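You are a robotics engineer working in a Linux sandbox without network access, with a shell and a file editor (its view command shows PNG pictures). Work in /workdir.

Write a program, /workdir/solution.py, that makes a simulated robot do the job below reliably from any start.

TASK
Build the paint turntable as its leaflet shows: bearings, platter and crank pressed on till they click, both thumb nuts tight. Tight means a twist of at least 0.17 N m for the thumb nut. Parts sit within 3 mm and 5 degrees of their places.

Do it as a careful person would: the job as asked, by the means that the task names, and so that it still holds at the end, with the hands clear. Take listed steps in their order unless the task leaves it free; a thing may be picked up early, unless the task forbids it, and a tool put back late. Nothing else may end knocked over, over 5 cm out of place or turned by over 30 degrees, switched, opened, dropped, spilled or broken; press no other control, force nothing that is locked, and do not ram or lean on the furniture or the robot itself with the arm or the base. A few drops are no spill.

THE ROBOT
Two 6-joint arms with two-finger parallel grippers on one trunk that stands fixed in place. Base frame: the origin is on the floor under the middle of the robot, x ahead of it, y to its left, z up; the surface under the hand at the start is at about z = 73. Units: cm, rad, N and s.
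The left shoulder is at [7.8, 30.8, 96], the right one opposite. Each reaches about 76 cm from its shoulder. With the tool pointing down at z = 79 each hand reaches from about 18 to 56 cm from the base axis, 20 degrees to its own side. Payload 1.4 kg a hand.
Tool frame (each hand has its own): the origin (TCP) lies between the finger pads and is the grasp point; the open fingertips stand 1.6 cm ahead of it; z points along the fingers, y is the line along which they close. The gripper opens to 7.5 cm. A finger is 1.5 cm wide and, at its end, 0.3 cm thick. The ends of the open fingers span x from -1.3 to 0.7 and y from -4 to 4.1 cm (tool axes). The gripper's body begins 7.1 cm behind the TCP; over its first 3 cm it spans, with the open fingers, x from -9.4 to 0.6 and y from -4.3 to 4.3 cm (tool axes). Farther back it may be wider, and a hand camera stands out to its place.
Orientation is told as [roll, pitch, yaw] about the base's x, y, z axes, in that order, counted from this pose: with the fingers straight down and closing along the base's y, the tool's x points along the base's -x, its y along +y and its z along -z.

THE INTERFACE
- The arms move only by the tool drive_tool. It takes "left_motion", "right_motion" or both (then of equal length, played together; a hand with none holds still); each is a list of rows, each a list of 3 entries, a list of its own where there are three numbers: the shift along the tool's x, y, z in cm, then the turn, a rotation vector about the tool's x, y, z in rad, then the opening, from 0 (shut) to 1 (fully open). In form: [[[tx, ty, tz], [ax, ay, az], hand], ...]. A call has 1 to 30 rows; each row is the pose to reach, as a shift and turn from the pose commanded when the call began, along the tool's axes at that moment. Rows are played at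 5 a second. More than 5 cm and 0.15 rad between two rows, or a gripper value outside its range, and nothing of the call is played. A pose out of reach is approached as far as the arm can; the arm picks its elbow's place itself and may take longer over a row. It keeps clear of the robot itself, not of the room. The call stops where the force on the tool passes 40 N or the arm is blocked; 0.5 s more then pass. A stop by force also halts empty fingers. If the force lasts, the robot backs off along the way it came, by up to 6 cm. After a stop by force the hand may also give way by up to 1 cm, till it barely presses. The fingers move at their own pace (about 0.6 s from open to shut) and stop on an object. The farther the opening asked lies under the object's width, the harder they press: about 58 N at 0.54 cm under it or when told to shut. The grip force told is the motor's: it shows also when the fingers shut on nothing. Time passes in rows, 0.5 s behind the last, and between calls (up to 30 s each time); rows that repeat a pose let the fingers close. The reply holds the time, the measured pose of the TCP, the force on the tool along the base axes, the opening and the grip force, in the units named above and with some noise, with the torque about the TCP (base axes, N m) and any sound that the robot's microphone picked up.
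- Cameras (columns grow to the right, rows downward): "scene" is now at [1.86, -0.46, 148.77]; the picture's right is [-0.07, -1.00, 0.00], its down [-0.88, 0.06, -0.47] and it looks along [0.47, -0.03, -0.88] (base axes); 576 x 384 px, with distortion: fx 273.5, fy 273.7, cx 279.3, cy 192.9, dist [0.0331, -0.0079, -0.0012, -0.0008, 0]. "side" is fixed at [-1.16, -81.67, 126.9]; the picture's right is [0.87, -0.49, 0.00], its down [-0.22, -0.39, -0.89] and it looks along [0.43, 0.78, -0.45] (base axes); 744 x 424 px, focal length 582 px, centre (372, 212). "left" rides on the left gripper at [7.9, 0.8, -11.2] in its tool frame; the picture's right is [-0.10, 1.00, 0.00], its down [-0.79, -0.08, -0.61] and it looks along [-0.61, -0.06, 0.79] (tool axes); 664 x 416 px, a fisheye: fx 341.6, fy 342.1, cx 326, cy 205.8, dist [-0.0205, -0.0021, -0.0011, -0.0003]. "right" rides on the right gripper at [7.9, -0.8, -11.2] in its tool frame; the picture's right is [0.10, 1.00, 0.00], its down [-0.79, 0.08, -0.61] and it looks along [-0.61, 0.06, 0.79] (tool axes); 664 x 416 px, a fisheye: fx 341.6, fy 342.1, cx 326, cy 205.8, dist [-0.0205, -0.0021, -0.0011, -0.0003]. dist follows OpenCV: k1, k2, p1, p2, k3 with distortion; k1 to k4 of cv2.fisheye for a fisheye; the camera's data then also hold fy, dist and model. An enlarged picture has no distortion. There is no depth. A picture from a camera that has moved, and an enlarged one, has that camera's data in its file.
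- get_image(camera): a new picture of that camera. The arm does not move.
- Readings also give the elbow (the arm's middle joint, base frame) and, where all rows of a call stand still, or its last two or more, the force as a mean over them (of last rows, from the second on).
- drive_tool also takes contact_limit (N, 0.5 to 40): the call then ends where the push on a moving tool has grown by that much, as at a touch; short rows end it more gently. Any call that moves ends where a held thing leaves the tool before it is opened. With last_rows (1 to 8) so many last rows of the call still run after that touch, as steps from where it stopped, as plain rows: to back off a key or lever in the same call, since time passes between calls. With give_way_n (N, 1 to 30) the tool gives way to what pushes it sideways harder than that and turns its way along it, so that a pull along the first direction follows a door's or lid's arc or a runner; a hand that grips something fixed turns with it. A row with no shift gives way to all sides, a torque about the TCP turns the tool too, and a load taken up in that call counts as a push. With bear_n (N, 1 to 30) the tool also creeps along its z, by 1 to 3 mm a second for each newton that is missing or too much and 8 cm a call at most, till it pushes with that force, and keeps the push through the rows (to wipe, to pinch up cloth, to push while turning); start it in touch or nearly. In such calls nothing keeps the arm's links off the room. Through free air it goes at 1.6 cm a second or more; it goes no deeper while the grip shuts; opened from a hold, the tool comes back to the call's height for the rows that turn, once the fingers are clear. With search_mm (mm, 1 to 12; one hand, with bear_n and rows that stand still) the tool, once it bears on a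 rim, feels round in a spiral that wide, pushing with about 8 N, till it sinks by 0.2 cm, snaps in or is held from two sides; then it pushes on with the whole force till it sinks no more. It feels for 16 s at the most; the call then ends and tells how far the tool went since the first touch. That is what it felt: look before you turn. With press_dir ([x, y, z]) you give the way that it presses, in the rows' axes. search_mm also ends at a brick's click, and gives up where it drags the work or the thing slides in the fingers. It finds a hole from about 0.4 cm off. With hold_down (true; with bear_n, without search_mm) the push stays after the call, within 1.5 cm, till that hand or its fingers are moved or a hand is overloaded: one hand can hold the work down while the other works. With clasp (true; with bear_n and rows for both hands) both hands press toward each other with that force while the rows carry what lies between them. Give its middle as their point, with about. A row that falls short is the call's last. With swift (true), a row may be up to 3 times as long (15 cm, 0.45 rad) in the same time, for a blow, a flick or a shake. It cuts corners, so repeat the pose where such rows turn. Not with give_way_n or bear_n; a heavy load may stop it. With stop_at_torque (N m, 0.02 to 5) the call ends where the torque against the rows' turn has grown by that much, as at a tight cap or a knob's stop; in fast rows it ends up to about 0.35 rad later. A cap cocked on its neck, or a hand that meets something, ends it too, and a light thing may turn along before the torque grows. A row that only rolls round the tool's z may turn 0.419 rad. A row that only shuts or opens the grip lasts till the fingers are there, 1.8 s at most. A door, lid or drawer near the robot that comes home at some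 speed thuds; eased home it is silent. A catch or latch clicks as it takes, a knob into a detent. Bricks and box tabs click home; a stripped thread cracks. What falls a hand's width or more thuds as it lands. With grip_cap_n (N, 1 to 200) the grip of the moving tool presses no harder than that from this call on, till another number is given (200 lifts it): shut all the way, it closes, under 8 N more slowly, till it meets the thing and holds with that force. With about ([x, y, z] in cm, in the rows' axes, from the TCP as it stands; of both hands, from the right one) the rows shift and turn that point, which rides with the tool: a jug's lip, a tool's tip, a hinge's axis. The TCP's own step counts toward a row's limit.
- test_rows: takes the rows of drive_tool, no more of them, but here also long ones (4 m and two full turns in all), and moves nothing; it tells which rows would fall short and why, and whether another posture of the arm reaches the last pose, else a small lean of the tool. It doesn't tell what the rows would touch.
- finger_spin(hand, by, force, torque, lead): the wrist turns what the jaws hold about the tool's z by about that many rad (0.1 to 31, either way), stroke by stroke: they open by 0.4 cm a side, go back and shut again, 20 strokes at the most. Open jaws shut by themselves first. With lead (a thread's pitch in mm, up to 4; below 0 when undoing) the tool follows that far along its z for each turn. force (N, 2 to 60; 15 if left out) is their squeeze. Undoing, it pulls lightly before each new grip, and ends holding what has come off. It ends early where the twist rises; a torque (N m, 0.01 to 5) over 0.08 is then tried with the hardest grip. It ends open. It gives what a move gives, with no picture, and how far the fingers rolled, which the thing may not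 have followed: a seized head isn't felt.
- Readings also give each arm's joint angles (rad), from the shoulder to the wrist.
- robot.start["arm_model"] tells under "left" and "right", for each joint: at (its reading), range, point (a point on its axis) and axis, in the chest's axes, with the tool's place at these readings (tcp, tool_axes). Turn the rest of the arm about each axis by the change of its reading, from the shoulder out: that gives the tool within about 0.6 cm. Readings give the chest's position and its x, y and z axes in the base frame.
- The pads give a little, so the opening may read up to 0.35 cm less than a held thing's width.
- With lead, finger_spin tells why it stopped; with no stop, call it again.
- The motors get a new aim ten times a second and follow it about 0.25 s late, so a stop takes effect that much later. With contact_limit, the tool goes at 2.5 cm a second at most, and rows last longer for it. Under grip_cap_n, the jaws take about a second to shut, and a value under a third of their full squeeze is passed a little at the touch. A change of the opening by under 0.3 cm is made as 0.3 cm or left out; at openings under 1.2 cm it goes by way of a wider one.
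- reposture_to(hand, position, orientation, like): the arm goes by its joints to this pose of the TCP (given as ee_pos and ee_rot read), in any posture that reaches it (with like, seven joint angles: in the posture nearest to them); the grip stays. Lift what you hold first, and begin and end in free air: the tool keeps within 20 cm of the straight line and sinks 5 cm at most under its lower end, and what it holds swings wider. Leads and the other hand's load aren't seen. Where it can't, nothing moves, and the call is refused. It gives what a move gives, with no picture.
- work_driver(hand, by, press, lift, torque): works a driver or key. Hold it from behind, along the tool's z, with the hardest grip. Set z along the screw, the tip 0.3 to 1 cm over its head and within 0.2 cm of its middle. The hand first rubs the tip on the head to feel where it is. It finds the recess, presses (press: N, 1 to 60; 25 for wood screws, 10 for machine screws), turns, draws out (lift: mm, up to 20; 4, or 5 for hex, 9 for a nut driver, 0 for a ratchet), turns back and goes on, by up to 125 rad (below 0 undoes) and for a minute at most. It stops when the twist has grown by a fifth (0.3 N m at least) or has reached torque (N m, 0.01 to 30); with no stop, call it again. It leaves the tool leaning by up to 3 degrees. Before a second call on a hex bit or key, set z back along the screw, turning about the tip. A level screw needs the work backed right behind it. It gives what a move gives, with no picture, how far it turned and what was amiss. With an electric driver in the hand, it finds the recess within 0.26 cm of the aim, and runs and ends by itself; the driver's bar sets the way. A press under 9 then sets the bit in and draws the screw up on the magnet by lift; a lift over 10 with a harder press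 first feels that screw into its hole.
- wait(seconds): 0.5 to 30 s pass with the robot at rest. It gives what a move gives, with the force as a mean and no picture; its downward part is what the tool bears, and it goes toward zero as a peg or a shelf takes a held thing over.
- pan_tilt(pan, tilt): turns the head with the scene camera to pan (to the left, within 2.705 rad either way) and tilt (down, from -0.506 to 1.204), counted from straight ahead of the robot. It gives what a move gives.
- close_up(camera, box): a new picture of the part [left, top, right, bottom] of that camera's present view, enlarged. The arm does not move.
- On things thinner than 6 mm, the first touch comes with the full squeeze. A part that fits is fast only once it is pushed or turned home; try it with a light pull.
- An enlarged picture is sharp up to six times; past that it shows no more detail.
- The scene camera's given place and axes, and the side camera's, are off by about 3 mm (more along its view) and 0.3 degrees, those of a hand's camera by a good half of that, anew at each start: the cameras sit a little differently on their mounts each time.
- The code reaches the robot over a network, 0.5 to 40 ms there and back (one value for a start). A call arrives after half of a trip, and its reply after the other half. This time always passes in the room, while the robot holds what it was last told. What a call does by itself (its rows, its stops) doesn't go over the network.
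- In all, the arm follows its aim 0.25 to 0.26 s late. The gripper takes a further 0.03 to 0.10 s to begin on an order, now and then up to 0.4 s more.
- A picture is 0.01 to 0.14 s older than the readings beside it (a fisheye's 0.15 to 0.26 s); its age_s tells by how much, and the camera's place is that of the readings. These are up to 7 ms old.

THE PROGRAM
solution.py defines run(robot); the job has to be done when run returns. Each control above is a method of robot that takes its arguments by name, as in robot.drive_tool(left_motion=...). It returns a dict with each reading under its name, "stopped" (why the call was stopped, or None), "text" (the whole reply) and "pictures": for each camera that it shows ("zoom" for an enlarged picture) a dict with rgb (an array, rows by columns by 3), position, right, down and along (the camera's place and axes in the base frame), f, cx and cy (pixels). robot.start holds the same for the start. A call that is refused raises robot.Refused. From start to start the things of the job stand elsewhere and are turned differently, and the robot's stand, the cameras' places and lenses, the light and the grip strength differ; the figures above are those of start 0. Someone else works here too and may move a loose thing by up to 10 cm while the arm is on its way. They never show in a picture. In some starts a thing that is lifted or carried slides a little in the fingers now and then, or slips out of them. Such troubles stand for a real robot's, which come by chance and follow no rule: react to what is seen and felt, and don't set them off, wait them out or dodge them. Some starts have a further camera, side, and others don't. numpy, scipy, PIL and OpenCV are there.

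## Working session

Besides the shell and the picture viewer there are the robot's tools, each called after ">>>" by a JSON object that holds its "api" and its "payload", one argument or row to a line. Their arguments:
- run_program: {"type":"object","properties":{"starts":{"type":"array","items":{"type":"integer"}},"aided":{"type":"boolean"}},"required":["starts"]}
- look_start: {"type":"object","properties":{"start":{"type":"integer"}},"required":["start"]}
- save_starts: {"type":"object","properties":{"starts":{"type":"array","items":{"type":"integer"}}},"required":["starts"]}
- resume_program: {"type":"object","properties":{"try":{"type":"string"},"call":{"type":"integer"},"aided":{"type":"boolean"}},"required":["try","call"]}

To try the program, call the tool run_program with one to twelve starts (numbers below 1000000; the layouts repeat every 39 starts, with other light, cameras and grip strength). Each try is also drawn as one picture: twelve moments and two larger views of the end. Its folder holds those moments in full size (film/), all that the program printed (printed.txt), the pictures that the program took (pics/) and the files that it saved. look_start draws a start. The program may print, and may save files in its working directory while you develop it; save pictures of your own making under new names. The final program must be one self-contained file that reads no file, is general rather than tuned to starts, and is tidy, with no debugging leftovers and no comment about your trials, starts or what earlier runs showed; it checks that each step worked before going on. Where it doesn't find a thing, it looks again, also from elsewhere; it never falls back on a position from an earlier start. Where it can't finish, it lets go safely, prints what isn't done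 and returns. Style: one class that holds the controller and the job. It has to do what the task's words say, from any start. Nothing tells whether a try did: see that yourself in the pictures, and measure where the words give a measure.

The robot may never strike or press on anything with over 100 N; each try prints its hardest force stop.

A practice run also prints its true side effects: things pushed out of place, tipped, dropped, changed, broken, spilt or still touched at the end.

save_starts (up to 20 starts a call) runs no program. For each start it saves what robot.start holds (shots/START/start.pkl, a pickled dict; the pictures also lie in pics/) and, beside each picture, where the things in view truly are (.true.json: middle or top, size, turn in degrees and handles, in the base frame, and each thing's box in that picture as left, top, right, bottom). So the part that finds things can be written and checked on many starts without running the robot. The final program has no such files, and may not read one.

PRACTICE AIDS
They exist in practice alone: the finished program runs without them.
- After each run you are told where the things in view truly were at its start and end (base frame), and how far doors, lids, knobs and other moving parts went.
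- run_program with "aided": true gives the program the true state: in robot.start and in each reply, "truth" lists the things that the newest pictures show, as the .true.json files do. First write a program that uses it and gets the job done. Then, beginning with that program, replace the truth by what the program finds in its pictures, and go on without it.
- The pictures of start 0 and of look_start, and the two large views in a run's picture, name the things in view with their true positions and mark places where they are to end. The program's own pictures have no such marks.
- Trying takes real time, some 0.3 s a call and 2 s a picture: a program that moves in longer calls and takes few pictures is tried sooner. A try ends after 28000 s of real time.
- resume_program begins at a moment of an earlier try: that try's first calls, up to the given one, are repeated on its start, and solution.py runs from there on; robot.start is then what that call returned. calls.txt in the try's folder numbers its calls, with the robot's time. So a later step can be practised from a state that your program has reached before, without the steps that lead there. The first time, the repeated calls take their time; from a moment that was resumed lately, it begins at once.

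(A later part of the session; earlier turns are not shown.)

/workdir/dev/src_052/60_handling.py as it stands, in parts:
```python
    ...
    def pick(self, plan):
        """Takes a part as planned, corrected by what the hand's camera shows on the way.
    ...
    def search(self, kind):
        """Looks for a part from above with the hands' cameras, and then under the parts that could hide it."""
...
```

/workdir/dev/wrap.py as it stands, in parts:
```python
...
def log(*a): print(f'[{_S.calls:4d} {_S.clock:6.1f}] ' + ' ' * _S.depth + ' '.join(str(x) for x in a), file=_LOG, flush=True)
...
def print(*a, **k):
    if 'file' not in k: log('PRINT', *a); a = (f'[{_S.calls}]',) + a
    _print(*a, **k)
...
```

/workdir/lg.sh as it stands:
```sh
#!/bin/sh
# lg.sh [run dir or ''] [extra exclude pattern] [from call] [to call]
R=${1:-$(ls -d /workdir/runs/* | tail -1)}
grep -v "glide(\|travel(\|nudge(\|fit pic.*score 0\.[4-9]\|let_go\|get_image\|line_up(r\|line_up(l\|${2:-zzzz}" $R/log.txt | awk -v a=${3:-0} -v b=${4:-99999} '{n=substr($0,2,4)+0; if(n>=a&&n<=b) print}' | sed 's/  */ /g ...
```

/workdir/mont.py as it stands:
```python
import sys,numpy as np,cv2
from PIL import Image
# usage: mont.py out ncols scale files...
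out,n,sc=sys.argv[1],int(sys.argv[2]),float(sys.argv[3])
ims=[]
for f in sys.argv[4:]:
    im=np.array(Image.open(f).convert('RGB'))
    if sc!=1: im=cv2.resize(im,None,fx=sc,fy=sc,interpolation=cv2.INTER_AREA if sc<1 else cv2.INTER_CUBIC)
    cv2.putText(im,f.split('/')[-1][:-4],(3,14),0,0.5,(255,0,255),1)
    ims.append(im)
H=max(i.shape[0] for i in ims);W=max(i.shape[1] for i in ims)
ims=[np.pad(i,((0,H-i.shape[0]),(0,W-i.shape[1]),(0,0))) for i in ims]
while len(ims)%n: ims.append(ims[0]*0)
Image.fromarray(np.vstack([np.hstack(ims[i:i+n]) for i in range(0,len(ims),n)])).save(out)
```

```bash
cd /workdir; ./lg.sh runs/053_start6 zzz 189 240 | cut -c1-230 | head -50; echo; ./lg.sh runs/053_start11 zzz 369 505 | cut -c1-200 | grep -v "pan_tilt\|collect" | head -70
```

```text
[189 260.6] collect(ns, arr)
[189 260.6] =collect missing 
[189 260.6] =survey missing base [35.22 -17.97 74.6 ] -97.1
[189 260.6] STATE crank tipped [(array([6.42, 11.33, -1.57]), 2)]
[189 260.6] PRINT tipped crank [2]
[189 260.6] pick(right crank c15.9 w2.0 o3.8 tilt4 at [45.67 -25.75 73.03] lean 2)
[197 275.1] close_in(right, [45.88 -25.73 73.57], 0.50)
[200 278.4] lower(right, 0.17) tcp [45.91 -25.66 74.85] w 3.83 F [-1.4, -0.1, 2.7]
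[201 279.3] lower(right, 0.12) tcp [45.92 -25.61 74.84] w 3.83 F [-2.4, -0.5, 3.9]
[201 279.3] =close_in w 3.83 F [-2.4, -0.5, 3.9] d(mm) [0.36 0.97 1.14]
[205 283.4] FORCED GRIP ok, clarity 0.5344560356283685
[205 283.4] BESIDE cost 0.3423421749675518
[208 285.8] observe(right, True) w 1.87 F [6.6, 0.4, -2.2] part [4.94 6.65 2.19] lean 0.6 hd -89.9
[210 289.5] lower(right, 1.35, 1) tcp [41.09 -23.85 75.28] w 1.87 F [-3.3, -0.7, 7.9] part [5.32 6.46 -1.45] lean 1.4 hd -90.2
[213 293.6] survey()
[215 298.4] > pan_tilt None 
[221 298.4] collect(ns, arr)
[221 298.4] =collect missing crank
[221 298.4] =survey missing crank base [35.26 -17.86 74.6 ] -96.7
[221 298.4] STATE crank dropped []
[221 298.4] PRINT dropped crank []
[221 298.4] fetch(crank)
[221 298.4] search(crank)
[224 309.9] collect(ns, arr, False)
[224 309.9] fit pic224 score 0.24 n 103 d(mm) [-1.83 -12.93 15.69] (deg) [-89.08 -15.76 -9.03] at [41.01 -23.83 72.79] lean 2.6
[224 309.9] fit pic224 score 0.10 n 32 d(mm) [0.44 0.34 0.26] (deg) [-0.01 0.21 -0.38] at [36.99 -22.09 74.84] lean 156.8
[224 309.9] =collect missing crank
[224 309.9] collect(ns, arr, True)
[224 309.9] fit pic224 score 0.34 n 96 d(mm) [22.74 -9.91 15.56] (deg) [6.07 -125.21 -125.05] at [40.97 -23.82 72.79] lean 2.0
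[224 309.9] fit pic224 score 0.24 n 103 d(mm) [-1.83 -12.93 15.69] (deg) [-89.08 -15.76 -9.03] at [41.01 -23.83 72.79] lean 2.6
[224 309.9] fit pic224 score 0.20 n 122 d(mm) [4.9 -13.78 7.77] (deg) [-91.11 -15.52 -9.12] at [35.44 -22.85 74.22] lean 3.9
[224 309.9] =collect missing crank
[227 314.7] collect(ns, arr, False)
[227 314.7] fit pic227 score 0.24 n 122 d(mm) [-2.94 -0.35 -1.15] (deg) [-3.86 -13.5 -3.48] at [40.8 -23.14 74.05] lean 84.2
[227 314.7] fit pic227 score 0.32 n 110 d(mm) [13.15 -1.93 2.17] (deg) [-39.32 2.85 95.15] at [42.48 -24.33 75.16] lean 156.0
[227 314.7] =collect missing crank
[227 314.7] collect(ns, arr, True)
[227 314.7] fit pic227 score 0.37 n 76 d(mm) [23.2 -8.03 16.11] (deg) [4.07 -122.68 -127.52] at [40.79 -23.86 72.97] lean 3.6
[227 314.7] fit pic227 score 0.36 n 98 d(mm) [15.9 -14.23 11.25] (deg) [-37. -2.7 85.38] at [41.2 -23.93 74.43] lean 158.1
[227 314.7] fit pic227 score 0.27 n 95 d(mm) [7.37 -13.6 10.69] (deg) [-21.74 118.49 123.03] at [41.41 -24.32 72.61] lean 2.4
[227 314.7] fit pic227 score 0.31 n 111 d(mm) [14.11 -4. 2.08] (deg) [-39.77 3.57 96.58] at [42.44 -24.41 75.2 ] lean 155.7
[227 314.7] fit pic227 score 0.21 n 128 d(mm) [9.11 -17.92 4.62] (deg) [-85.98 -19.01 -14.95] at [35.61 -22.52 73.76] lean 4.4
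[227 314.7] =collect missing crank
[231 321.4] collect(ns, arr, False)
[231 321.4] =collect missing crank
[231 321.4] collect(ns, arr, True)
[231 321.4] =collect missing crank
[235 331.6] collect(ns, arr, False)
[235 331.6] =collect missing crank
[235 331.6] collect(ns, arr, True)

[369 509.0] =survey missing base [38.02 -18.81 74.6 ] -89.5
[369 509.0] STATE sleeve tipped [(array([-20.57, 0.22, -0.78]), 90), (array([-21.67, 22.39, -1.6 ]), 0)]
[369 509.0] PRINT tipped sleeve [90, 0]
[369 509.0] pick(left sleeve c32.0 w2.0 o3.8 tilt4 at [38.05 1.76 73.82] lean 90)
[378 526.3] close_in(left, [37.04 3.03 73.48], 0.50)
[380 528.4] =close_in w 3.75 F [-2.5, 2.0, -0.4] d(mm) [0.29 0.31 0.49]
[384 532.4] FORCED GRIP ok, clarity 0.7822049543030222
[384 532.4] BESIDE cost 9.549546213105387
[387 540.1] observe(left, True) w 1.96 F [-2.2, 8.9, 1.4] part [-5.99 -3.7 3.21] lean 90.3 hd 90.8
[389 543.4] lower(left, 0.40, 1) tcp [33.56 -13.33 74.77] w 1.96 F [-2.2, 4.3, 3.9] part [-6.6 -3.88 -0.86] lean 91.4 hd 91.0
[392 547.8] survey()
[401 557.6] =survey missing sleeve base [37.79 -18.92 74.6 ] -90.2
[401 557.6] STATE sleeve dropped [(array([-22.06, 22.34, -1.6 ]), 0)]
[401 557.6] PRINT dropped sleeve [0]
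[401 557.6] fetch(sleeve)
[401 557.6] search(sleeve)
[404 567.7] fit pic404 score 0.17 n 82 d(mm) [0.21 0.8 0.03] (deg) [-0.01 -0.58 -0.18] at [33.56 -13.85 73. ] lean 0.6
[404 567.7] set_aside([sleeve], sleeve)
[404 567.7] pick(right bearing c0.7 w2.6 o4.4 tilt8 at [31.95 -17.99 73. ] lean 0)
[413 577.5] close_in(right, [31.72 -17.78 73.64], 0.50)
[413 577.5] =close_in w 4.39 F [0.5, -0.3, 3.6] d(mm) [-1.21 -0.23 -0.99]
[417 581.5] put_down(right, None)
[417 581.5] plan_put_down(right, None) -> [37.52 -2.6 74.89] w 2.46 F [0.4, -1.3, -3.5]
[420 589.0] lower(right, 0.79, 1) tcp [37.4 -2.66 74.83] w 2.46 F [-4.3, -4.6, 3.8] part [-16.35 -0.5 -1.5 ] lean 1.0 hd -168.2
[424 594.5] survey()
[432 601.7] =survey missing sleeve base [37.79 -18.92 74.6 ] -90.2
[432 601.7] search(sleeve)
[435 611.3] fit pic435 score 0.16 n 84 d(mm) [0.02 8.19 -3.09] (deg) [-0.02 -0.12 0.22] at [33.54 -13.11 72.69] lean 0.1
[435 611.3] set_aside([sleeve], sleeve)
[435 611.3] pick(left sleeve c59.8 w1.6 o3.4 tilt53 at [34.1 -14.26 73.8 ] lean 87)
[439 623.4] fit pic439 score 0.37 n 267 d(mm) [-1.3 4.07 8.77] (deg) [0.34 -1.27 -0.66] at [34.2 -13.4 74.24] lean 87.8
[439 623.4] fit pic439 score 0.21 n 251 d(mm) [-0.12 -2.96 -1.61] (deg) [1.15 3.66 1.41] at [34.07 -13.26 72.84] lean 3.8
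[439 623.4] set_aside([sleeve], sleeve)
[439 623.4] pick(right sleeve c18.5 w1.6 o3.4 tilt56 at [34.2 -11.42 74.32] lean 92)
[445 639.5] set_aside([sleeve], sleeve)
[445 639.5] pick(right sleeve c72.1 w1.6 o3.4 tilt48 at [34.27 -11.75 73.81] lean 90)
[453 648.4] close_in(right, [34.22 -12.98 73.75], 0.50)
[453 648.4] !! close_in Setback something is in the fingers' way w0 [(3.45, 3.36), (3.45, 3.36), (3.45, 3.36), (3.47, 3.36)]
[453 648.4] PRINT Setback: something is in the fingers' way.
[453 648.4] free_hands()
[457 653.8] > reposture_to None 
[457 653.8] anchor(right) tcp [35.26 -12.84 81.23] w 4.46 F [-0.2, -0.6, -0.7]
[457 653.8] survey([-0.12,1.12])
[465 660.8] =survey missing base [37.79 -18.92 74.6 ] -90.2
[465 660.8] fetch(sleeve)
[465 660.8] set_aside([sleeve], sleeve)
[465 660.8] pick(left sleeve c75.1 w1.6 o3.4 tilt53 at [34.31 -14.2 73.81] lean 90)
[472 677.3] close_in(left, [34.05 -12.43 74.48], 0.50)
[481 686.4] lower(left, 0.63) tcp [34.18 -11.97 75.79] w 3.38 F [-3.0, 4.9, 5.1]
[490 695.4] lower(left, 0.61) tcp [34.17 -12.05 75.78] w 3.38 F [-3.1, 3.3, 5.4]
[499 704.5] lower(left, 0.59) tcp [34.36 -12.03 75.77] w 3.38 F [-2.8, 3.4, 4.3]
[499 704.5] =close_in w 3.38 F [-2.8, 3.4, 4.3] d(mm) [4.81 -4.41 5.16]
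[501 707.1] !! pick Setback the fingers miss the sleeve w0 [(4.46, 3.38), (4.46, 3.38), (4.46, 0.0), (4.46, 3.4)]
[501 707.1] PRINT Setback: the fingers miss the sleeve.
[501 707.1] free_hands()
[505 712.7] > reposture_to None 
[505 712.7] anchor(left) tcp [34.53 -12.45 81.47] w 4.39 F [0.0, 0.6, -0.6]
[505 712.7] survey([0.10,1.00])
```

```bash
cd /workdir && cat src/55_looking.py; cat lg.sh
```

```text
    # ------------------------------------------------------------ looking

    def look(self, arm, point, radius):
        """An enlarged picture from the hand's camera of what lies within radius of a point."""
        self.settle(arm)
        lens, camera = self.lenses[arm.name], self.tool_of(arm) @ arm.mount
        ray = apply(inv(camera), point)
        middle = [lens['cx'], lens['cy']] + lens['f'] * np.arctan2(norm(ray[:2]), ray[2]) * ray[:2] / norm(ray[:2])
        size = np.array(lens['rgb'].shape[1::-1])
        half = int(np.clip(lens['f'] * np.arctan2(radius, norm(ray)), 56, 195))
        middle = np.clip(middle, half, size - half).astype(int)
        reply = self.robot.close_up(camera=arm.name, box=[int(edge) for edge in (*(middle - half), *(middle + half))])
        self.listen(reply)
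        return make_view(reply['pictures']['zoom'], camera)

    def own_fingers(self, arm):
        return [(self.tool_of(arm), fingers(arm.width) + PALM[:1])]

    def fitted(self, *kinds):
        return [part for part in self.parts if part.seat is not None and part.kind in (kinds or KIT)]

    def loose(self, *kinds):
        return [part for part in self.parts if part.seat is None and part.kind in (kinds or KIT)]

    def assembly(self, gears=(), without=None):
        """The patches of the base and of what is fitted to it, each with what may hide it; of the gears only these."""
        covered = self.fitted(COVER)
        shown = [(part, each) for part in self.fitted(BEARING, SLEEVE, NUT) + list(gears)
                 for each in part.kind.patches[:2]]
        if covered:
            shown.append((covered[0], COVER.patches[0]))
            shown += [(gear, SHAFT_ENDS[GEARS.index(gear.kind)]) for gear in self.fitted(*GEARS)]
        areas = [(part, [apply(part.seat, piece) for piece in each.pieces], each.tone)
                 for part, each in shown if part is not without]
        areas += [(None, each.pieces, each.tone) for each in BASE.patches[:2]]
        for x, post in zip(STUDS, POSTS):
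            sleeved = any(sleeve.seat[0, 3] == x for sleeve in self.fitted(SLEEVE))
            areas.append((POSTS, [np.maximum(post, [-np.inf, -np.inf, 2.8 if covered else 2 * sleeved])], ANY))
        solids = [(part, apply(part.seat, piece)) for part in self.fitted() for piece in part.kind.bulk]
        solids += [(POSTS, post) for post in POSTS]
        patches = []
        for owner, pieces, tone in areas:
            height = np.vstack(pieces)[:, 2].min() + (0.1 if owner is None else 0.9)
            higher = [solid for part, solid in solids if part is not owner and solid[:, 2].max() > height]
            patches.append(patch(pieces, tone, higher))
        return patches

    def set_base(self, place):
        self.base.place = level(place)
        self.base.place[2, 3] = TABLE + 1.6
        for part in self.fitted():
            part.place = self.base.place @ part.seat

    def scene_view(self, pan, tilt):
        """A sharp picture of the table from the head, with both arms out of the way."""
        self.park(self.arms)
        self.take_readings(self.robot.pan_tilt(pan=pan, tilt=tilt))
        x, y = int(self.lenses['scene']['cx']), int(self.lenses['scene']['cy'])
        boxes = [[x + left, y + top, x + left + 150, y + top + 100] for top in (-97, -3) for left in (-210, -75, 60)]
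        pictures = [self.robot.close_up(camera='scene', box=box)['pictures']['zoom'] for box in boxes]
        return mosaic([make_view(picture, camera_of(picture)) for picture in pictures])

    def hand_view(self, y):
        """A sharp picture of the table from the right hand's camera, which is tipped about one place."""
        arm, views = self.arms[0], []
        for tilt in (-0.05, 0.3, 0.62):
            self.hover(arm, tool_pose((18, y, 111), 0, tilt) @ pose(-arm.mount[:3, 3]), 0, opening=7.5)
            self.settle(arm)
            for left in (50, 230, 410):
                picture = self.robot.close_up(camera=arm.name, box=[left, 5, left + 195, 155])['pictures']['zoom']
                views.append(make_view(picture, self.tool_of(arm) @ arm.mount))
        self.park(self.arms)
        return mosaic(views)

    def missing(self):
        """The parts of the kit whose places are not known."""
        wanted = list(KIT)
        for part in [self.base] * bool(self.base) + self.parts:
            wanted.remove(part.kind)
        return wanted

    def collect(self, view, tones, on_base=False, decoys=()):
        """Adds the missing parts that a view shows on the table, or on the base as well; decoys are passed over."""
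        work = [part for part in [self.base, *self.fitted()] if part]
        known = solids_of([*decoys, *self.loose()])
        known += solids_of(self.fitted(*self.missing())) + [(self.base.place, POSTS)] if on_base else solids_of(work)
        barred = (self.clutter >= WALL) | areas_over(self.clutter >= 3, 60)
        ground = raised(WALL * barred, self.fixtures + solids_of(work) * on_base)
        for part in find_kit(view, tones, self.missing(), known, ground, 0 if self.fixtures else 1.2):
            part.seen = self.reply['clock']
            if part.kind is BASE:
                self.base = part
                self.set_base(part.place)
            else:
                self.parts.append(part)

    def survey(self, head=HEAD_POSES[0]):
        """Finds the base, the loose parts and the clutter anew."""
        view = self.scene_view(*head)
        self.by_hand |= washed_out(view)
        if self.by_hand:
            view = self.hand_view(30 * head[0] - 11)
        tones = against_table(view)
        if self.base:
            turns = [self.base.place @ spin(turn) for turn in np.arange(-10, 11) * 3 * DEG]
            match = fit(view, turns, self.assembly(), 11, [1, 1, 0.1, 0.003, 0.003, 0.04])
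            moved = norm(apply(match.place, PLATE[0]) - apply(self.base.place, PLATE[0]), axis=1).max()
            if match.score > BASE.least and moved > 1.2:
                self.set_base(match.place)
        self.parts = self.fitted()
        decoys = [part for k, part in enumerate(self.absent)
                  if sum(norm((part.place - other.place)[:2, 3]) < 1 for other in self.absent[:k]) > 1]
        self.collect(view, tones, decoys=decoys)
        if not self.base:
            self.by_hand = not self.by_hand
            raise Setback('the base is not in sight')
        self.clutter, self.bare = clutter_map(view, tones, solids_of([self.base, *self.parts]))

    def view_from_above(self, arm, centre, swing=0.0, tip=0.0):
        """Takes the hand's camera to where it overlooks a point. Returns whether the arm can do that."""
        bearing, ray = np.arctan2(*(centre - arm.points[0])[1::-1]), np.array([-np.sin(0.35), 0, np.cos(0.35)])
        choices = np.array([(distance, tilt, share) for distance in (25, 29, 34, 40, 48)
                            for tilt in np.arange(6) * 0.15 for share in (1, 0.6, 0.3)])
        tools = np.array([tool_pose(centre, bearing + swing * share, tilt) @ pose(-arm.mount[:3, 3] - distance * ray)
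                          for distance, tilt, share in choices])
        angles, room = solve_joints(arm, tools, offset=arm.offset)
        distances, heights = gaps(self.obstacles(), tools, hand_points(7.5))
        costs = choices[:, 0] / 10 + 2 * np.abs(choices[:, 1] - tip) - 2 * choices[:, 2]
        costs[(room < 0.1) | (heights.min(1) < 8.5) | (distances.min(1) < 3)] = np.inf
        costs[platform_gaps(arm, angles, hand_points(7.5)) < 1] = np.inf
        if np.isfinite(costs.min()):
            self.travel(arm, angles[costs.argmin()], 7.5)
        return np.isfinite(costs.min())

    def calibrate(self, arm):
        """Finds the camera's seat from the fingers, and the joints' offsets from several views of the base."""
        prior, doubt, seen = self.base.place, 3 if self.by_hand else 0.4, []
        for swing, tip in ((0, 0), (-0.8, 0.15), (0, 0.55), (0.8, 0.15)):
            if not self.view_from_above(arm, prior[:3, 3], swing, tip):
                continue
            if not seen:
                view, tool = self.look(arm, self.tool_of(arm)[:3, 3], 5.5), self.tool_of(arm)
                match = fit(view, [tool], [patch(fingers(arm.width), DARK)], 0.6, [0.2, 0.2, 0.2, 0.003, 0.003, 0.003])
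                if match.score > 0.35:
                    arm.mount = inv(match.place) @ tool @ arm.mount
            view = self.look(arm, prior[:3, 3], 14)
            turns = (0,) if seen else (0, -0.05, 0.05, -0.1, 0.1)
            match = fit(view, [self.base.place @ spin(turn) for turn in turns], self.assembly(), 3.6 + doubt,
                        [2, 2, 2, 0.06, 0.06, 0.06], self.own_fingers(arm))
            if match.score > 0.29:
                seen.append((arm.read.copy(), inv(self.tool_of(arm)) @ match.place))
                arm.offset, place = joint_offsets(arm, seen, prior, doubt)
                self.set_base(place)
        if len(seen) < 2:
            self.base = None
            raise Setback(f'the {arm.name} camera does not find the base')
        arm.origin += prior[:3, 3] - place[:3, 3]
        self.set_base(pose(prior[:3, 3] - place[:3, 3]) @ place)
#!/bin/sh
# lg.sh [run dir or ''] [extra exclude pattern] [from call] [to call]
R=${1:-$(ls -d /workdir/runs/* | tail -1)}
grep -v "glide(\|travel(\|nudge(\|fit pic.*score 0\.[4-9]\|let_go\|get_image\|line_up(r\|line_up(l\|${2:-zzzz}" $R/log.txt | awk -v a=${3:-0} -v b=${4:-99999} '{n=substr($0,2,4)+0; if(n>=a&&n<=b) print}' | sed 's/  */ /g; s/\[ /[/g' | cut -c1-170
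```

```bash
cd /workdir && ls runs/053_start8/v3*.jpg runs/053_start12/v3[6-9]*.jpg | tr '\n' ' '; python mont.py pics/m.png 4 0.5 runs/053_start6/v224.jpg runs/053_start6/v227.jpg runs/053_start11/v404.jpg runs/053_start11/v439.jpg runs/053_start11/v445.jpg runs/053_start11/v452.jpg  $(ls runs/053_start8/v3*.jpg | head -5) $(ls runs/053_start12/v3[7-9]*.jpg | head -5)
```

```text
runs/053_start12/v370.jpg runs/053_start12/v373.jpg runs/053_start12/v376.jpg runs/053_start12/v380.jpg runs/053_start12/v383.jpg runs/053_start12/v388.jpg runs/053_start12/v391.jpg runs/053_start8/v308.jpg runs/053_start8/v312.jpg runs/053_start8/v315.jpg runs/053_start8/v319.jpg runs/053_start8/v322.jpg runs/053_start8/v328.jpg runs/053_start8/v332.jpg runs/053_start8/v338.jpg runs/053_start8/v356.jpg runs/053_start8/v359.jpg runs/053_start8/v371.jpg runs/053_start8/v389.jpg runs/053_start8/v394.jpg 
```

View /workdir/pics/m.png

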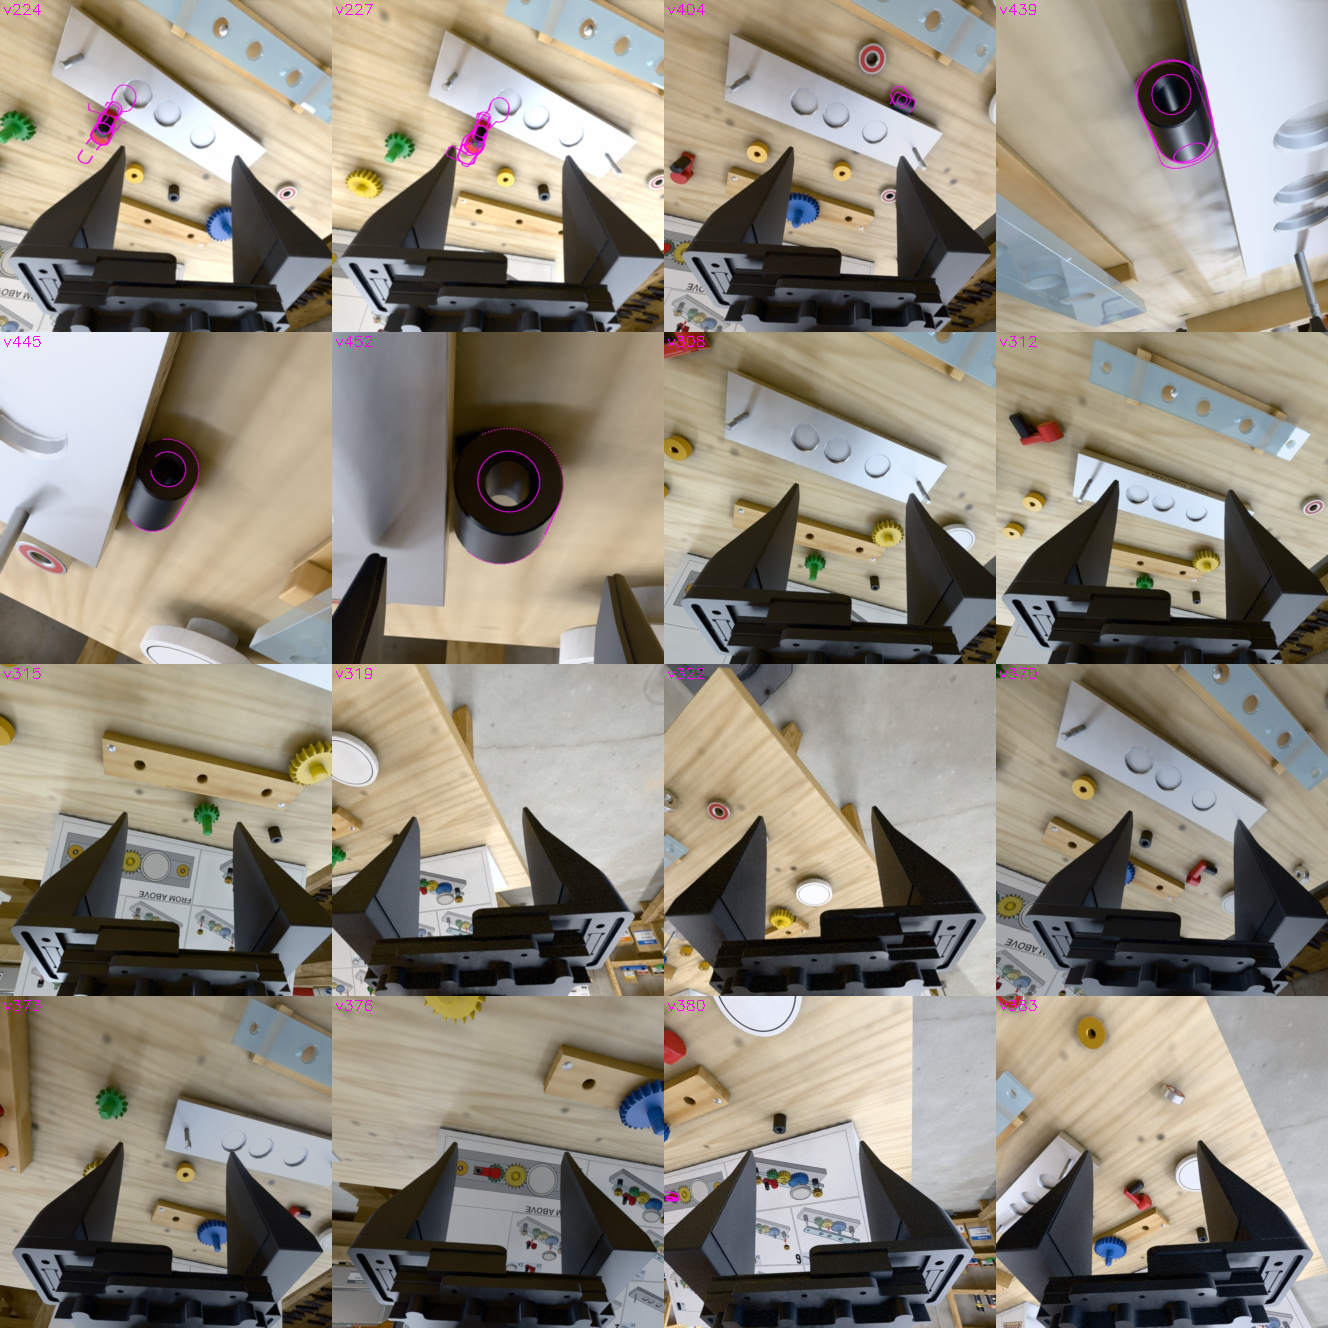

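```bash
cd /workdir && python - <<'EOF'
import glob,re,collections
n=0; c=collections.Counter(); 
for d in sorted(glob.glob('runs/04[0-5]_start*')+glob.glob('runs/052_start*')):
    try: L=open(d+'/log.txt').read().split('\n')
    except: continue
    n+=1; kind=None
    for i,l in enumerate(L):
        m=re.search(r'carry_out\((.*)\)',l)
        if m: kind=m.group(1)
        if 'PRINT Setback' in l:
            why=l.split('Setback: ')[1][:60]
            why=re.sub(r'(left|right|row \d+|\(.*\))','',why)
            nxt=[re.search(r'pick\((.*)\)',x).group(1) for x in L[i:i+200] if ' pick(' in x and '!!' not in x][:1]
            print(d[5:],kind,'|',why[:48],'|',nxt[0].replace('right','R').replace('left','L') if nxt else '')
print(n)
EOF
```

```text
040_start15 thumb nut | the thumb nut is not where it was. | R thumb nut c1.5 w2.4 o4.2 tilt0 at [ 33.51 -19.69  73.  ] lean 0
040_start17 bearing | the bearing does not sit at its place. | R bearing c2.0 w2.6 o4.4 tilt8 at [ 31.73 -25.46  73.  ] lean 0
040_start17 bearing | the bearing is not where it was. | L bearing c4.1 w2.6 o4.4 tilt24 at [48.83  4.1  73.  ] lean 0
040_start23 green gear | the green gear is not where it was. | L green gear c2.0 w1.2 o4.5 tilt37 at [35.12  7.36 73.26] lean 41
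040_start23 sleeve | the sleeve does not sit at its place. | L sleeve c6.0 w1.6 o3.4 tilt28 at [16.57 51.13 73.79] lean 88
040_start23 sleeve | the sleeve is out of reach. | L sleeve c6.0 w1.6 o3.4 tilt28 at [16.57 51.13 73.79] lean 88
040_start23 sleeve | the sleeve is not where it was. | L sleeve c85.2 w1.6 o3.4 tilt56 at [75.29 26.86 73.79] lean 89
040_start23 sleeve | the sleeve is out of reach. | L sleeve c85.2 w1.6 o3.4 tilt56 at [75.29 26.86 73.79] lean 89
040_start23 sleeve | the sleeve is out of reach. | L sleeve c85.2 w1.6 o3.4 tilt56 at [75.29 26.86 73.79] lean 89
040_start23 sleeve | the sleeve is out of reach. | L sleeve c85.2 w1.6 o3.4 tilt56 at [75.29 26.86 73.79] lean 89
040_start23 sleeve | the sleeve is out of reach. | L sleeve c85.2 w1.6 o3.4 tilt56 at [75.29 26.86 73.79] lean 89
040_start23 sleeve | the sleeve is not where it was. | 
040_start23 sleeve | the sleeve is out of reach. | 
040_start23 sleeve | the sleeve is out of reach. | 
040_start24 green gear | the fingers miss the green gear. | R green gear c8.8 w1.2 o4.5 tilt40 at [ 64.53 -30.44  73.  ] lean 1
041_start25 sleeve | the sleeve does not go on. | R sleeve c0.9 w1.6 o3.4 tilt0 at [ 35.3  -24.68  73.  ] lean 0
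041_start27 blue gear | the fingers miss the blue gear. | R blue gear c1.1 w1.2 o6.9 tilt0 at [ 54.69 -24.69  73.  ] lean 0
041_start30 bearing | the bearing is not where it was. | L bearing c4.1 w2.6 o4.4 tilt24 at [49.17 12.91 73.  ] lean 0
041_start32 None | the  camera does not find the base. | R bearing c2.2 w2.6 o4.4 tilt0 at [34.94 10.03 73.  ] lean 0
041_start32 crank | the  arm stopped: out of reach. | R crank c2.0 w4.5 o6.3 tilt17 at [ 30.68 -35.06  73.05] lean 1
041_start33 None | the  arm stopped: out of reach. | 
041_start33 None | the  arm stopped: out of reach. | 
041_start33 None | the  arm stopped: out of reach. | 
041_start33 None | the  arm stopped: out of reach. | 
041_start33 None | the  arm stopped: out of reach. | 
041_start33 None | the  arm stopped: out of reach. | 
041_start33 None | the  arm stopped: out of reach. | 
041_start33 None | the  arm stopped: out of reach. | 
041_start33 None | the  arm stopped: out of reach. | 
041_start33 None | the  arm stopped: out of reach. | 
041_start45 bearing | the  arm stopped: out of reach. | L bearing c7.3 w2.6 o4.4 tilt32 at [ 22.17 -17.39  73.  ] lean 0
041_start45 bearing | the  arm stopped: out of reach. | L bearing c10.0 w2.6 o4.4 tilt40 at [ 22.22 -17.21  73.  ] lean 0
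041_start47 green gear | the green gear is not where it was. | R green gear c11.0 w3.2 o5.0 tilt52 at [ 64.19 -12.08  75.23] lean 113
042_start38 thumb nut | the thumb nut is not where it was. | R thumb nut c3.7 w2.4 o4.2 tilt24 at [ 61.33 -33.    73.  ] lean 0
042_start41 platter | the platter is not where it was. | L platter c2.2 w5.6 o7.4 tilt33 at [62.53 11.79 73.03] lean 1
042_start41 platter | the platter does not go on. | L platter c2.7 w5.6 o7.4 tilt15 at [42.4  12.7  73.02] lean 1
042_start43 sleeve | the sleeve is not where it was. | L sleeve c3.0 w1.6 o3.4 tilt16 at [41.41  1.86 73.  ] lean 0
042_start60 green gear | the green gear is not where it was. | R green gear c1.5 w1.2 o4.5 tilt48 at [44.89 19.67 73.25] lean 40
042_start60 crank | the crank is not where it was. | R crank c4.7 w4.5 o6.3 tilt16 at [ 39.65 -19.38  73.02] lean 1
042_start65 green gear | the green gear is not where it was. | R green gear c1.7 w1.2 o4.5 tilt28 at [ 43.12 -20.6   73.25] lean 40
042_start65 green gear | the green gear is not where it was. | R green gear c1.2 w1.2 o4.5 tilt34 at [ 37.44 -13.63  73.25] lean 40
042_start72 sleeve | the sleeve is not where it was. | R sleeve c1.3 w1.6 o3.4 tilt0 at [34.42  2.38 73.  ] lean 0
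042_start84 bearing | the  arm stopped: out of reach. | L bearing c8.4 w2.6 o4.4 tilt32 at [ 22.24 -16.74  73.  ] lean 0
043_start40 thumb nut | the  arm stopped: stopped in  : the arm  | R thumb nut c2.4 w2.4 o4.2 tilt8 at [ 39.35 -32.6   73.  ] lean 0
043_start40 thumb nut | the  arm stopped: stopped in  : the arm  | R thumb nut c2.4 w2.4 o4.2 tilt8 at [ 39.35 -32.6   73.  ] lean 0
043_start44 thumb nut | the thumb nut is not where it was. | R thumb nut c2.0 w2.4 o4.2 tilt0 at [48.28 -2.92 73.  ] lean 0
043_start44 platter | the platter is not where it was. | R platter c51.5 w5.6 o7.4 tilt52 at [67.19 -6.13 75.11] lean 180
043_start44 platter | the platter is not where it was. | R platter c57.5 w5.6 o7.4 tilt52 at [66.99 -6.16 75.11] lean 180
043_start46 sleeve | the sleeve is not where it was. | R sleeve c1.3 w1.6 o3.4 tilt0 at [33.92  5.19 73.  ] lean 0
043_start49 green gear | the green gear is not where it was. | R green gear c1.0 w1.2 o4.5 tilt22 at [ 43.16 -41.48  73.14] lean 22
043_start49 green gear | the green gear is not where it was. | R green gear c1.0 w1.2 o4.5 tilt41 at [ 28.31 -42.67  73.25] lean 41
043_start49 green gear | the green gear is not where it was. | L platter c0.9 w5.6 o7.4 tilt25 at [52.97  3.85 73.02] lean 1
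043_start49 green gear | no green gear is in sight. | L platter c0.3 w5.6 o7.4 tilt9 at [42.2   2.81 73.02] lean 1
043_start49 green gear | no green gear is in sight. | L platter c0.3 w5.6 o7.4 tilt9 at [35.03 -2.47 73.01] lean 1
043_start49 green gear | no green gear is in sight. | L platter c0.6 w5.6 o7.4 tilt1 at [42.45  2.53 73.02] lean 1
043_start49 green gear | no green gear is in sight. | L platter c0.5 w5.6 o7.4 tilt1 at [35.04 -2.42 73.02] lean 1
043_start49 green gear | no green gear is in sight. | L platter c0.6 w5.6 o7.4 tilt1 at [42.33  2.54 73.02] lean 1
043_start49 green gear | no green gear is in sight. | L platter c0.5 w5.6 o7.4 tilt1 at [35.01 -2.24 73.02] lean 1
043_start49 green gear | no green gear is in sight. | 
043_start51 bearing | the bearing is not where it was. | L bearing c2.2 w2.6 o4.4 tilt0 at [37.88 14.24 73.  ] lean 0
043_start51 crank | the  arm stopped: stopped in  : the fo | R crank c1.3 w4.5 o6.3 tilt0 at [ 44.71 -11.23  73.02] lean 0
043_start52 platter | the platter is not where it was. | L platter c0.8 w5.6 o7.4 tilt1 at [46.79 17.63 73.02] lean 1
043_start54 sleeve | the sleeve is not where it was. | L sleeve c1.1 w1.6 o3.4 tilt0 at [37.26 11.95 73.  ] lean 0
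043_start56 bearing | the bearing is not where it was. | R bearing c2.3 w2.6 o4.4 tilt8 at [28.32  9.98 73.  ] lean 0
043_start59 cover | the  arm stopped: stopped in  : the he | L cover c49.3 w3.2 o5.0 tilt24 at [ 27.89 -18.39  74.65] lean 0
043_start59 cover | the  arm stopped: stopped in  : the he | R cover c6.3 w3.2 o5.0 tilt8 at [32.39  0.26 73.08] lean 0
044_start61 thumb nut | the  arm stopped: stopped in  : the he | R thumb nut c1.6 w2.4 o4.2 tilt0 at [ 48.42 -16.7   73.  ] lean 0
044_start61 crank | the crank is not where it was. | R crank c29.4 w3.0 o3.9 tilt24 at [ 57.1 -17.1  74. ] lean 90
044_start61 crank | something is in the fingers' way. | R crank c22.1 w1.6 o3.4 tilt48 at [ 57.11 -17.11  74.01] lean 90
044_start64 platter | the platter does not go on. | R platter c1.1 w5.6 o7.4 tilt1 at [34.72  7.9  73.02] lean 1
044_start66 bearing | the bearing is not where it was. | R bearing c2.3 w2.6 o4.4 tilt8 at [32.2   8.51 73.  ] lean 0
044_start68 cover | the  arm stopped: stopped in  : the he | L cover c50.2 w3.2 o5.0 tilt32 at [ 27.32 -18.63  74.63] lean 0
044_start86 sleeve | the sleeve is not where it was. | R sleeve c14.9 w1.6 o3.4 tilt46 at [65.21  1.67 73.  ] lean 0
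044_start87 bearing | the bearing is not where it was. | R bearing c2.8 w2.6 o4.4 tilt0 at [36.59 10.78 73.  ] lean 0
044_start88 bearing | the bearing is not where it was. | R bearing c2.2 w2.6 o4.4 tilt8 at [38.15 -0.58 73.  ] lean 0
044_start92 blue gear | the blue gear is not where it was. | R blue gear c7.1 w1.2 o6.9 tilt29 at [ 58.64 -28.37  73.15] lean 22
044_start92 blue gear | the fingers miss the blue gear. | R blue gear c9.9 w1.2 o6.9 tilt25 at [ 59.05 -28.26  73.15] lean 22
044_start94 crank | the crank does not go on. | L crank c3.5 w4.5 o6.3 tilt16 at [48.24 14.99 73.04] lean 1
044_start94 crank | the crank does not go on. | L crank c3.4 w4.5 o6.3 tilt15 at [40.97 17.06 73.01] lean 1
044_start94 crank | the crank does not go on. | L crank c3.7 w4.5 o6.3 tilt24 at [48.17 15.12 73.01] lean 1
045_start109 None | the base is not in sight. | 
045_start109 None | the base is not in sight. | 
045_start109 None | the base is not in sight. | 
045_start109 None | the base is not in sight. | 
045_start109 None | the base is not in sight. | 
045_start109 None | the base is not in sight. | 
045_start109 None | the base is not in sight. | 
045_start109 None | the base is not in sight. | 
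045_start109 None | the base is not in sight. | 
045_start109 None | the base is not in sight. | 
045_start115 crank | the crank is not where it was. | R crank c2.9 w4.5 o6.3 tilt16 at [ 46.2  -17.18  73.13] lean 2
045_start69 sleeve | the sleeve is not where it was. | L sleeve c1.3 w1.6 o3.4 tilt0 at [26.89 13.97 73.  ] lean 0
045_start71 thumb nut | the thumb nut is not where it was. | R thumb nut c12.2 w2.4 o4.2 tilt46 at [ 65.33 -24.92  73.  ] lean 0
045_start80 sleeve | the sleeve is not where it was. | L sleeve c3.0 w1.6 o3.4 tilt8 at [46.73  8.46 73.  ] lean 0
045_start81 green gear | the fingers miss the green gear. | L sleeve c5.2 w1.6 o3.4 tilt46 at [67.74 11.88 73.  ] lean 0
045_start81 green gear | the green gear is not where it was. | R green gear c1.5 w1.2 o4.5 tilt40 at [53.89 15.65 73.25] lean 40
045_start99 green gear | the green gear is not where it was. | R green gear c1.5 w1.2 o4.5 tilt48 at [48.68 15.48 73.25] lean 40
045_start99 green gear | the green gear is not where it was. | L platter c0.9 w5.6 o7.4 tilt25 at [57.92 15.42 73.03] lean 1
045_start99 green gear | no green gear is in sight. | L platter c0.2 w5.6 o7.4 tilt9 at [40.25  7.52 73.02] lean 1
045_start99 green gear | no green gear is in sight. | L platter c0.4 w5.6 o7.4 tilt9 at [40.19  0.22 73.02] lean 1
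045_start99 green gear | no green gear is in sight. | L platter c0.4 w5.6 o7.4 tilt1 at [37.63  9.98 73.02] lean 1
045_start99 green gear | no green gear is in sight. | L platter c0.5 w5.6 o7.4 tilt1 at [40.06  2.69 73.02] lean 1
045_start99 green gear | no green gear is in sight. | L platter c0.2 w5.6 o7.4 tilt1 at [32.6  10.15 73.02] lean 1
045_start99 green gear | no green gear is in sight. | L platter c0.5 w5.6 o7.4 tilt1 at [40.29  5.21 73.02] lean 1
045_start99 green gear | no green gear is in sight. | L platter c0.3 w5.6 o7.4 tilt9 at [47.63 12.28 73.02] lean 1
045_start99 green gear | no green gear is in sight. | 
052_start13 bearing | the bearing is not where it was. | L bearing c2.6 w2.6 o4.4 tilt0 at [49.44 12.68 73.  ] lean 0
052_start138 thumb nut | the  arm stopped: out of reach. | R thumb nut c1.4 w2.4 o4.2 tilt0 at [ 28.98 -25.89  73.  ] lean 0
052_start25 cover | the  arm stopped: stopped in  : the he | L thumb nut c2.4 w2.4 o4.2 tilt16 at [26.47 -6.75 73.  ] lean 0
052_start25 cover | the  arm stopped: stopped in  : the he | R cover c2.5 w3.2 o5.0 tilt8 at [46.93 -7.1  73.05] lean 0
052_start35 platter | the platter is not where it was. | R platter c1.2 w5.6 o7.4 tilt1 at [35.59  4.62 73.01] lean 1
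052_start44 platter | the platter is not where it was. | R platter c51.5 w5.6 o7.4 tilt48 at [67.18 -6.15 75.12] lean 180
052_start44 platter | the platter is not where it was. | R platter c57.1 w5.6 o7.4 tilt52 at [66.98 -6.15 75.12] lean 180
052_start65 sleeve | the sleeve does not sit at its place. | L cover c0.3 w3.2 o5.0 tilt0 at [26.82 -4.03 74.23] lean 0
052_start93 crank | the  arm stopped: stopped in  : the h | R crank c71.3 w4.5 o6.3 tilt26 at [ 43.55 -29.01  73.01] lean 1
052_start93 crank | something is in the fingers' way. | R crank c74.5 w4.5 o6.3 tilt46 at [ 43.52 -28.91  73.01] lean 1
052_start93 crank | something is in the fingers' way. | R crank c86.5 w4.5 o6.3 tilt25 at [ 43.71 -28.93  73.01] lean 1
052_start93 crank | something is in the fingers' way. | R crank c88.8 w4.5 o6.3 tilt46 at [ 43.7  -28.87  73.01] lean 1
052_start93 crank | something is in the fingers' way. | 
052_start93 crank | the crank is out of reach. | 
052_start93 crank | the crank is out of reach. | 
052_start93 crank | the crank is out of reach. | 
052_start93 crank | the crank is out of reach. | 
052_start93 crank | no crank is in sight. | 
84
```

```bash
cd /workdir && for s in 6 8 9 11 12 14; do echo "== $s"; grep "STATE.*dropped\| pick(\|GOT\|PRINT Setback\|=========\|force" runs/053_start$s/log.txt | sed 's/  */ /g' | awk '/STATE/{p=1} /=========/{p=0} p' | grep -v "platter c\|gear c\|in sight" | cut -c1-150 | head -24; done
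```

```text
== 6
[ 120 167.1] STATE sleeve dropped [(array([-17.17, -4.24, -1.6 ]), 0), (array([-28.78, 13.39, -1.6 ]), 0)]
[ 120 167.1] pick(right sleeve c1.2 w1.6 o3.4 tilt0 at [33.14 -0.41 73. ] lean 0)
[ 144 199.1] GOT sleeve clarity 0.5209883148460835 tilt 0.21379018084367155
[ 221 298.4] STATE crank dropped []
[ 865 1245.4] STATE nut dropped [(array([17.73, -5.18, -1.6 ]), 0), (array([-2.41, 4.27, -0.41]), 88)]
[ 865 1245.4] pick(right thumb nut c22.7 w2.4 o4.2 tilt45 at [ 39.71 -15.97 74.19] lean 88)
[ 892 1290.6] pick(right thumb nut c1.0 w2.4 o4.2 tilt0 at [44.89 -7.56 73. ] lean 0)
[ 906 1316.8] GOT nut clarity 0.7375480503841703 tilt -0.5814695525247388
== 8
[ 130 179.4] STATE nut dropped [(array([18.8 , 12.87, -1.6 ]), 0), (array([ 4.39, 4.07, -0.36]), 92)]
[ 130 179.4] pick(right thumb nut c20.1 w2.4 o4.2 tilt33 at [ 47.88 -23.54 74.24] lean 92)
[ 133 191.2] pick(right thumb nut c32.3 w1.4 o3.2 tilt8 at [ 48.04 -23.31 74.65] lean 89)
[ 163 231.2] pick(right thumb nut c5.9 w2.4 o4.2 tilt44 at [ 50.19 -35.19 74.19] lean 89)
[ 191 274.3] pick(right thumb nut c1.0 w2.4 o4.2 tilt0 at [ 50.04 -34.52 73. ] lean 0)
[ 198 291.4] PRINT Setback: the thumb nut is not where it was.
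[ 210 303.8] pick(right thumb nut c2.6 w2.4 o4.2 tilt8 at [ 57.19 -31.49 73. ] lean 0)
[ 231 336.7] GOT nut clarity 0.6142958905786287 tilt -9.196063592955149
[ 305 438.7] STATE bearing dropped [(array([-17.86, -12.07, -1.6 ]), 0), (array([-18.68, -6.22, -1.6 ]), 0)]
[ 931 1301.8] STATE crank dropped [(array([ 5.17, -6.61, -1.56]), 1)]
[ 931 1301.8] pick(right crank c16.0 w2.0 o3.8 tilt12 at [ 36.95 -24.09 73.04] lean 1)
[ 958 1337.4] pick(right crank c1.8 w4.5 o6.3 tilt7 at [ 37.08 -31.48 73.08] lean 1)
[ 970 1356.0] GOT crank clarity 0.7246173275000405 tilt 8.193251426620778
== 9
[ 101 134.0] STATE bearing dropped [(array([-18.97, -10.13, -1.6 ]), 0), (array([-25.07, -1.52, -1.6 ]), 0), (array([-22.37, 3.25, -1.6 ]), 0)]
[ 101 134.0] pick(right bearing c2.2 w2.6 o4.4 tilt8 at [27.73 1.52 73. ] lean 0)
[ 114 155.9] GOT bearing clarity 0.7353093141709728 tilt 8.376579846196424
[ 217 294.0] STATE sleeve dropped [(array([ -3.22, -14.05, -1.6 ]), 0), (array([-5.92, 4. , -0.8 ]), 89)]
[ 217 294.0] pick(right sleeve c33.5 w2.0 o3.8 tilt4 at [43.46 -9.2 73.8 ] lean 89)
[ 244 334.5] pick(right sleeve c5.7 w1.6 o3.4 tilt48 at [47.26 -8.97 73.8 ] lean 89)
[ 271 377.7] pick(right sleeve c1.4 w1.6 o3.4 tilt0 at [47.6 -5.73 73. ] lean 0)
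[ 291 407.5] GOT sleeve clarity 0.4828950686331786 tilt -1.0422562360347867
== 11
[ 103 139.8] STATE crank dropped [(array([20.22, 10.68, -1.51]), 2)]
[ 103 139.8] pick(right crank c0.8 w4.5 o6.3 tilt2 at [ 48.94 -38.93 73.09] lean 2)
[ 116 161.7] GOT crank clarity 0.7583508626052848 tilt 0.053760943971529904
[ 218 292.9] STATE nut dropped [(array([ 7.3, 8.2, -1.6]), 0), (array([ 2.86, 4.54, -0.41]), 89)]
[ 218 292.9] pick(right thumb nut c25.1 w2.4 o4.2 tilt23 at [ 42.58 -21.63 74.19] lean 89)
[ 253 344.3] pick(right thumb nut c5.9 w2.4 o4.2 tilt48 at [ 45.76 -20.12 74.2 ] lean 90)
[ 280 384.8] pick(right thumb nut c0.8 w2.4 o4.2 tilt0 at [ 45.22 -19.87 73. ] lean 0)
[ 293 405.1] GOT nut clarity 0.5536268829046003 tilt -0.5229175491156526
[ 401 557.6] STATE sleeve dropped [(array([-22.06, 22.34, -1.6 ]), 0)]
[ 404 567.7] pick(right bearing c0.7 w2.6 o4.4 tilt8 at [ 31.95 -17.99 73. ] lean 0)
[ 435 611.3] pick(left sleeve c59.8 w1.6 o3.4 tilt53 at [ 34.1 -14.26 73.8 ] lean 87)
[ 439 623.4] pick(right sleeve c18.5 w1.6 o3.4 tilt56 at [ 34.2 -11.42 74.32] lean 92)
[ 445 639.5] pick(right sleeve c72.1 w1.6 o3.4 tilt48 at [ 34.27 -11.75 73.81] lean 90)
[ 453 648.4] PRINT Setback: something is in the fingers' way.
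[ 465 660.8] pick(left sleeve c75.1 w1.6 o3.4 tilt53 at [ 34.31 -14.2 73.81] lean 90)
[ 501 707.1] PRINT Setback: the fingers miss the sleeve.
[ 516 730.1] pick(right sleeve c75.6 w1.6 o3.4 tilt30 at [ 33.59 -14.28 73.8 ] lean 88)
[ 554 771.8] PRINT Setback: the fingers miss the sleeve.
[ 566 784.1] pick(right sleeve c71.2 w1.6 o3.4 tilt30 at [ 34.74 -12.32 73.8 ] lean 89)
[ 603 830.1] PRINT Setback: the fingers miss the sleeve.
== 12
[ 143 197.9] STATE sleeve dropped [(array([-12.75, 24.66, -1.6 ]), 0), (array([-0.87, 4.92, -0.77]), 91)]
[ 143 197.9] pick(left sleeve c20.7 w1.6 o2.5 tilt48 at [40.83 -8.52 73.83] lean 91)
[ 147 211.2] pick(right sleeve c31.7 w1.6 o2.5 tilt12 at [40.86 -8.45 73.58] lean 90)
[ 201 280.6] pick(right sleeve c10.3 w1.6 o3.4 tilt44 at [44.8 -9.33 73.8 ] lean 88)
[ 205 293.0] pick(right sleeve c16.4 w1.6 o3.4 tilt30 at [44.62 -9.26 73.6 ] lean 90)
[ 208 300.6] pick(left sleeve c18.5 w1.6 o3.4 tilt28 at [44.38 -9.68 73.28] lean 91)
[ 246 355.0] pick(right sleeve c6.0 w1.6 o3.4 tilt48 at [44.63 -4.08 73.8 ] lean 88)
[ 272 396.6] pick(right sleeve c1.2 w1.6 o3.4 tilt0 at [42.72 -3.29 73. ] lean 0)
[ 285 418.1] GOT sleeve clarity 0.4420521775824003 tilt -0.009096286158500862
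[ 367 528.9] STATE bearing dropped [(array([ -9.33, -14.03, -1.6 ]), 0), (array([-19.01, -12.49, -1.6 ]), 0)]
== 14
[ 128 166.9] STATE nut dropped [(array([ 9.92, 17.47, -1.6 ]), 0), (array([ 3.95, 4.35, -0.39]), 90)]
[ 128 166.9] pick(right thumb nut c17.8 w2.4 o4.2 tilt33 at [ 47.81 -26.15 74.21] lean 90)
[ 155 206.2] pick(right thumb nut c1.0 w2.4 o4.2 tilt0 at [ 52.01 -30. 73. ] lean 0)
[ 170 230.3] GOT nut clarity 0.6934299870669514 tilt 2.0007465167180816
[ 222 294.6] STATE crank dropped [(array([ 5.42, 8.11, -0.6 ]), 89)]
[ 222 294.6] pick(right crank c8.1 w4.5 o6.3 tilt20 at [ 51.12 -28.47 74. ] lean 89)
[ 250 336.3] pick(right crank c1.3 w4.5 o6.3 tilt7 at [ 54.75 -31.25 73.01] lean 1)
[ 254 346.9] PRINT Setback: the crank is not where it was.
[ 266 357.8] pick(right crank c1.0 w4.5 o6.3 tilt7 at [ 51.59 -25.31 73.02] lean 1)
[ 283 382.6] GOT crank clarity 0.7437070913465782 tilt 8.415232160444969
```

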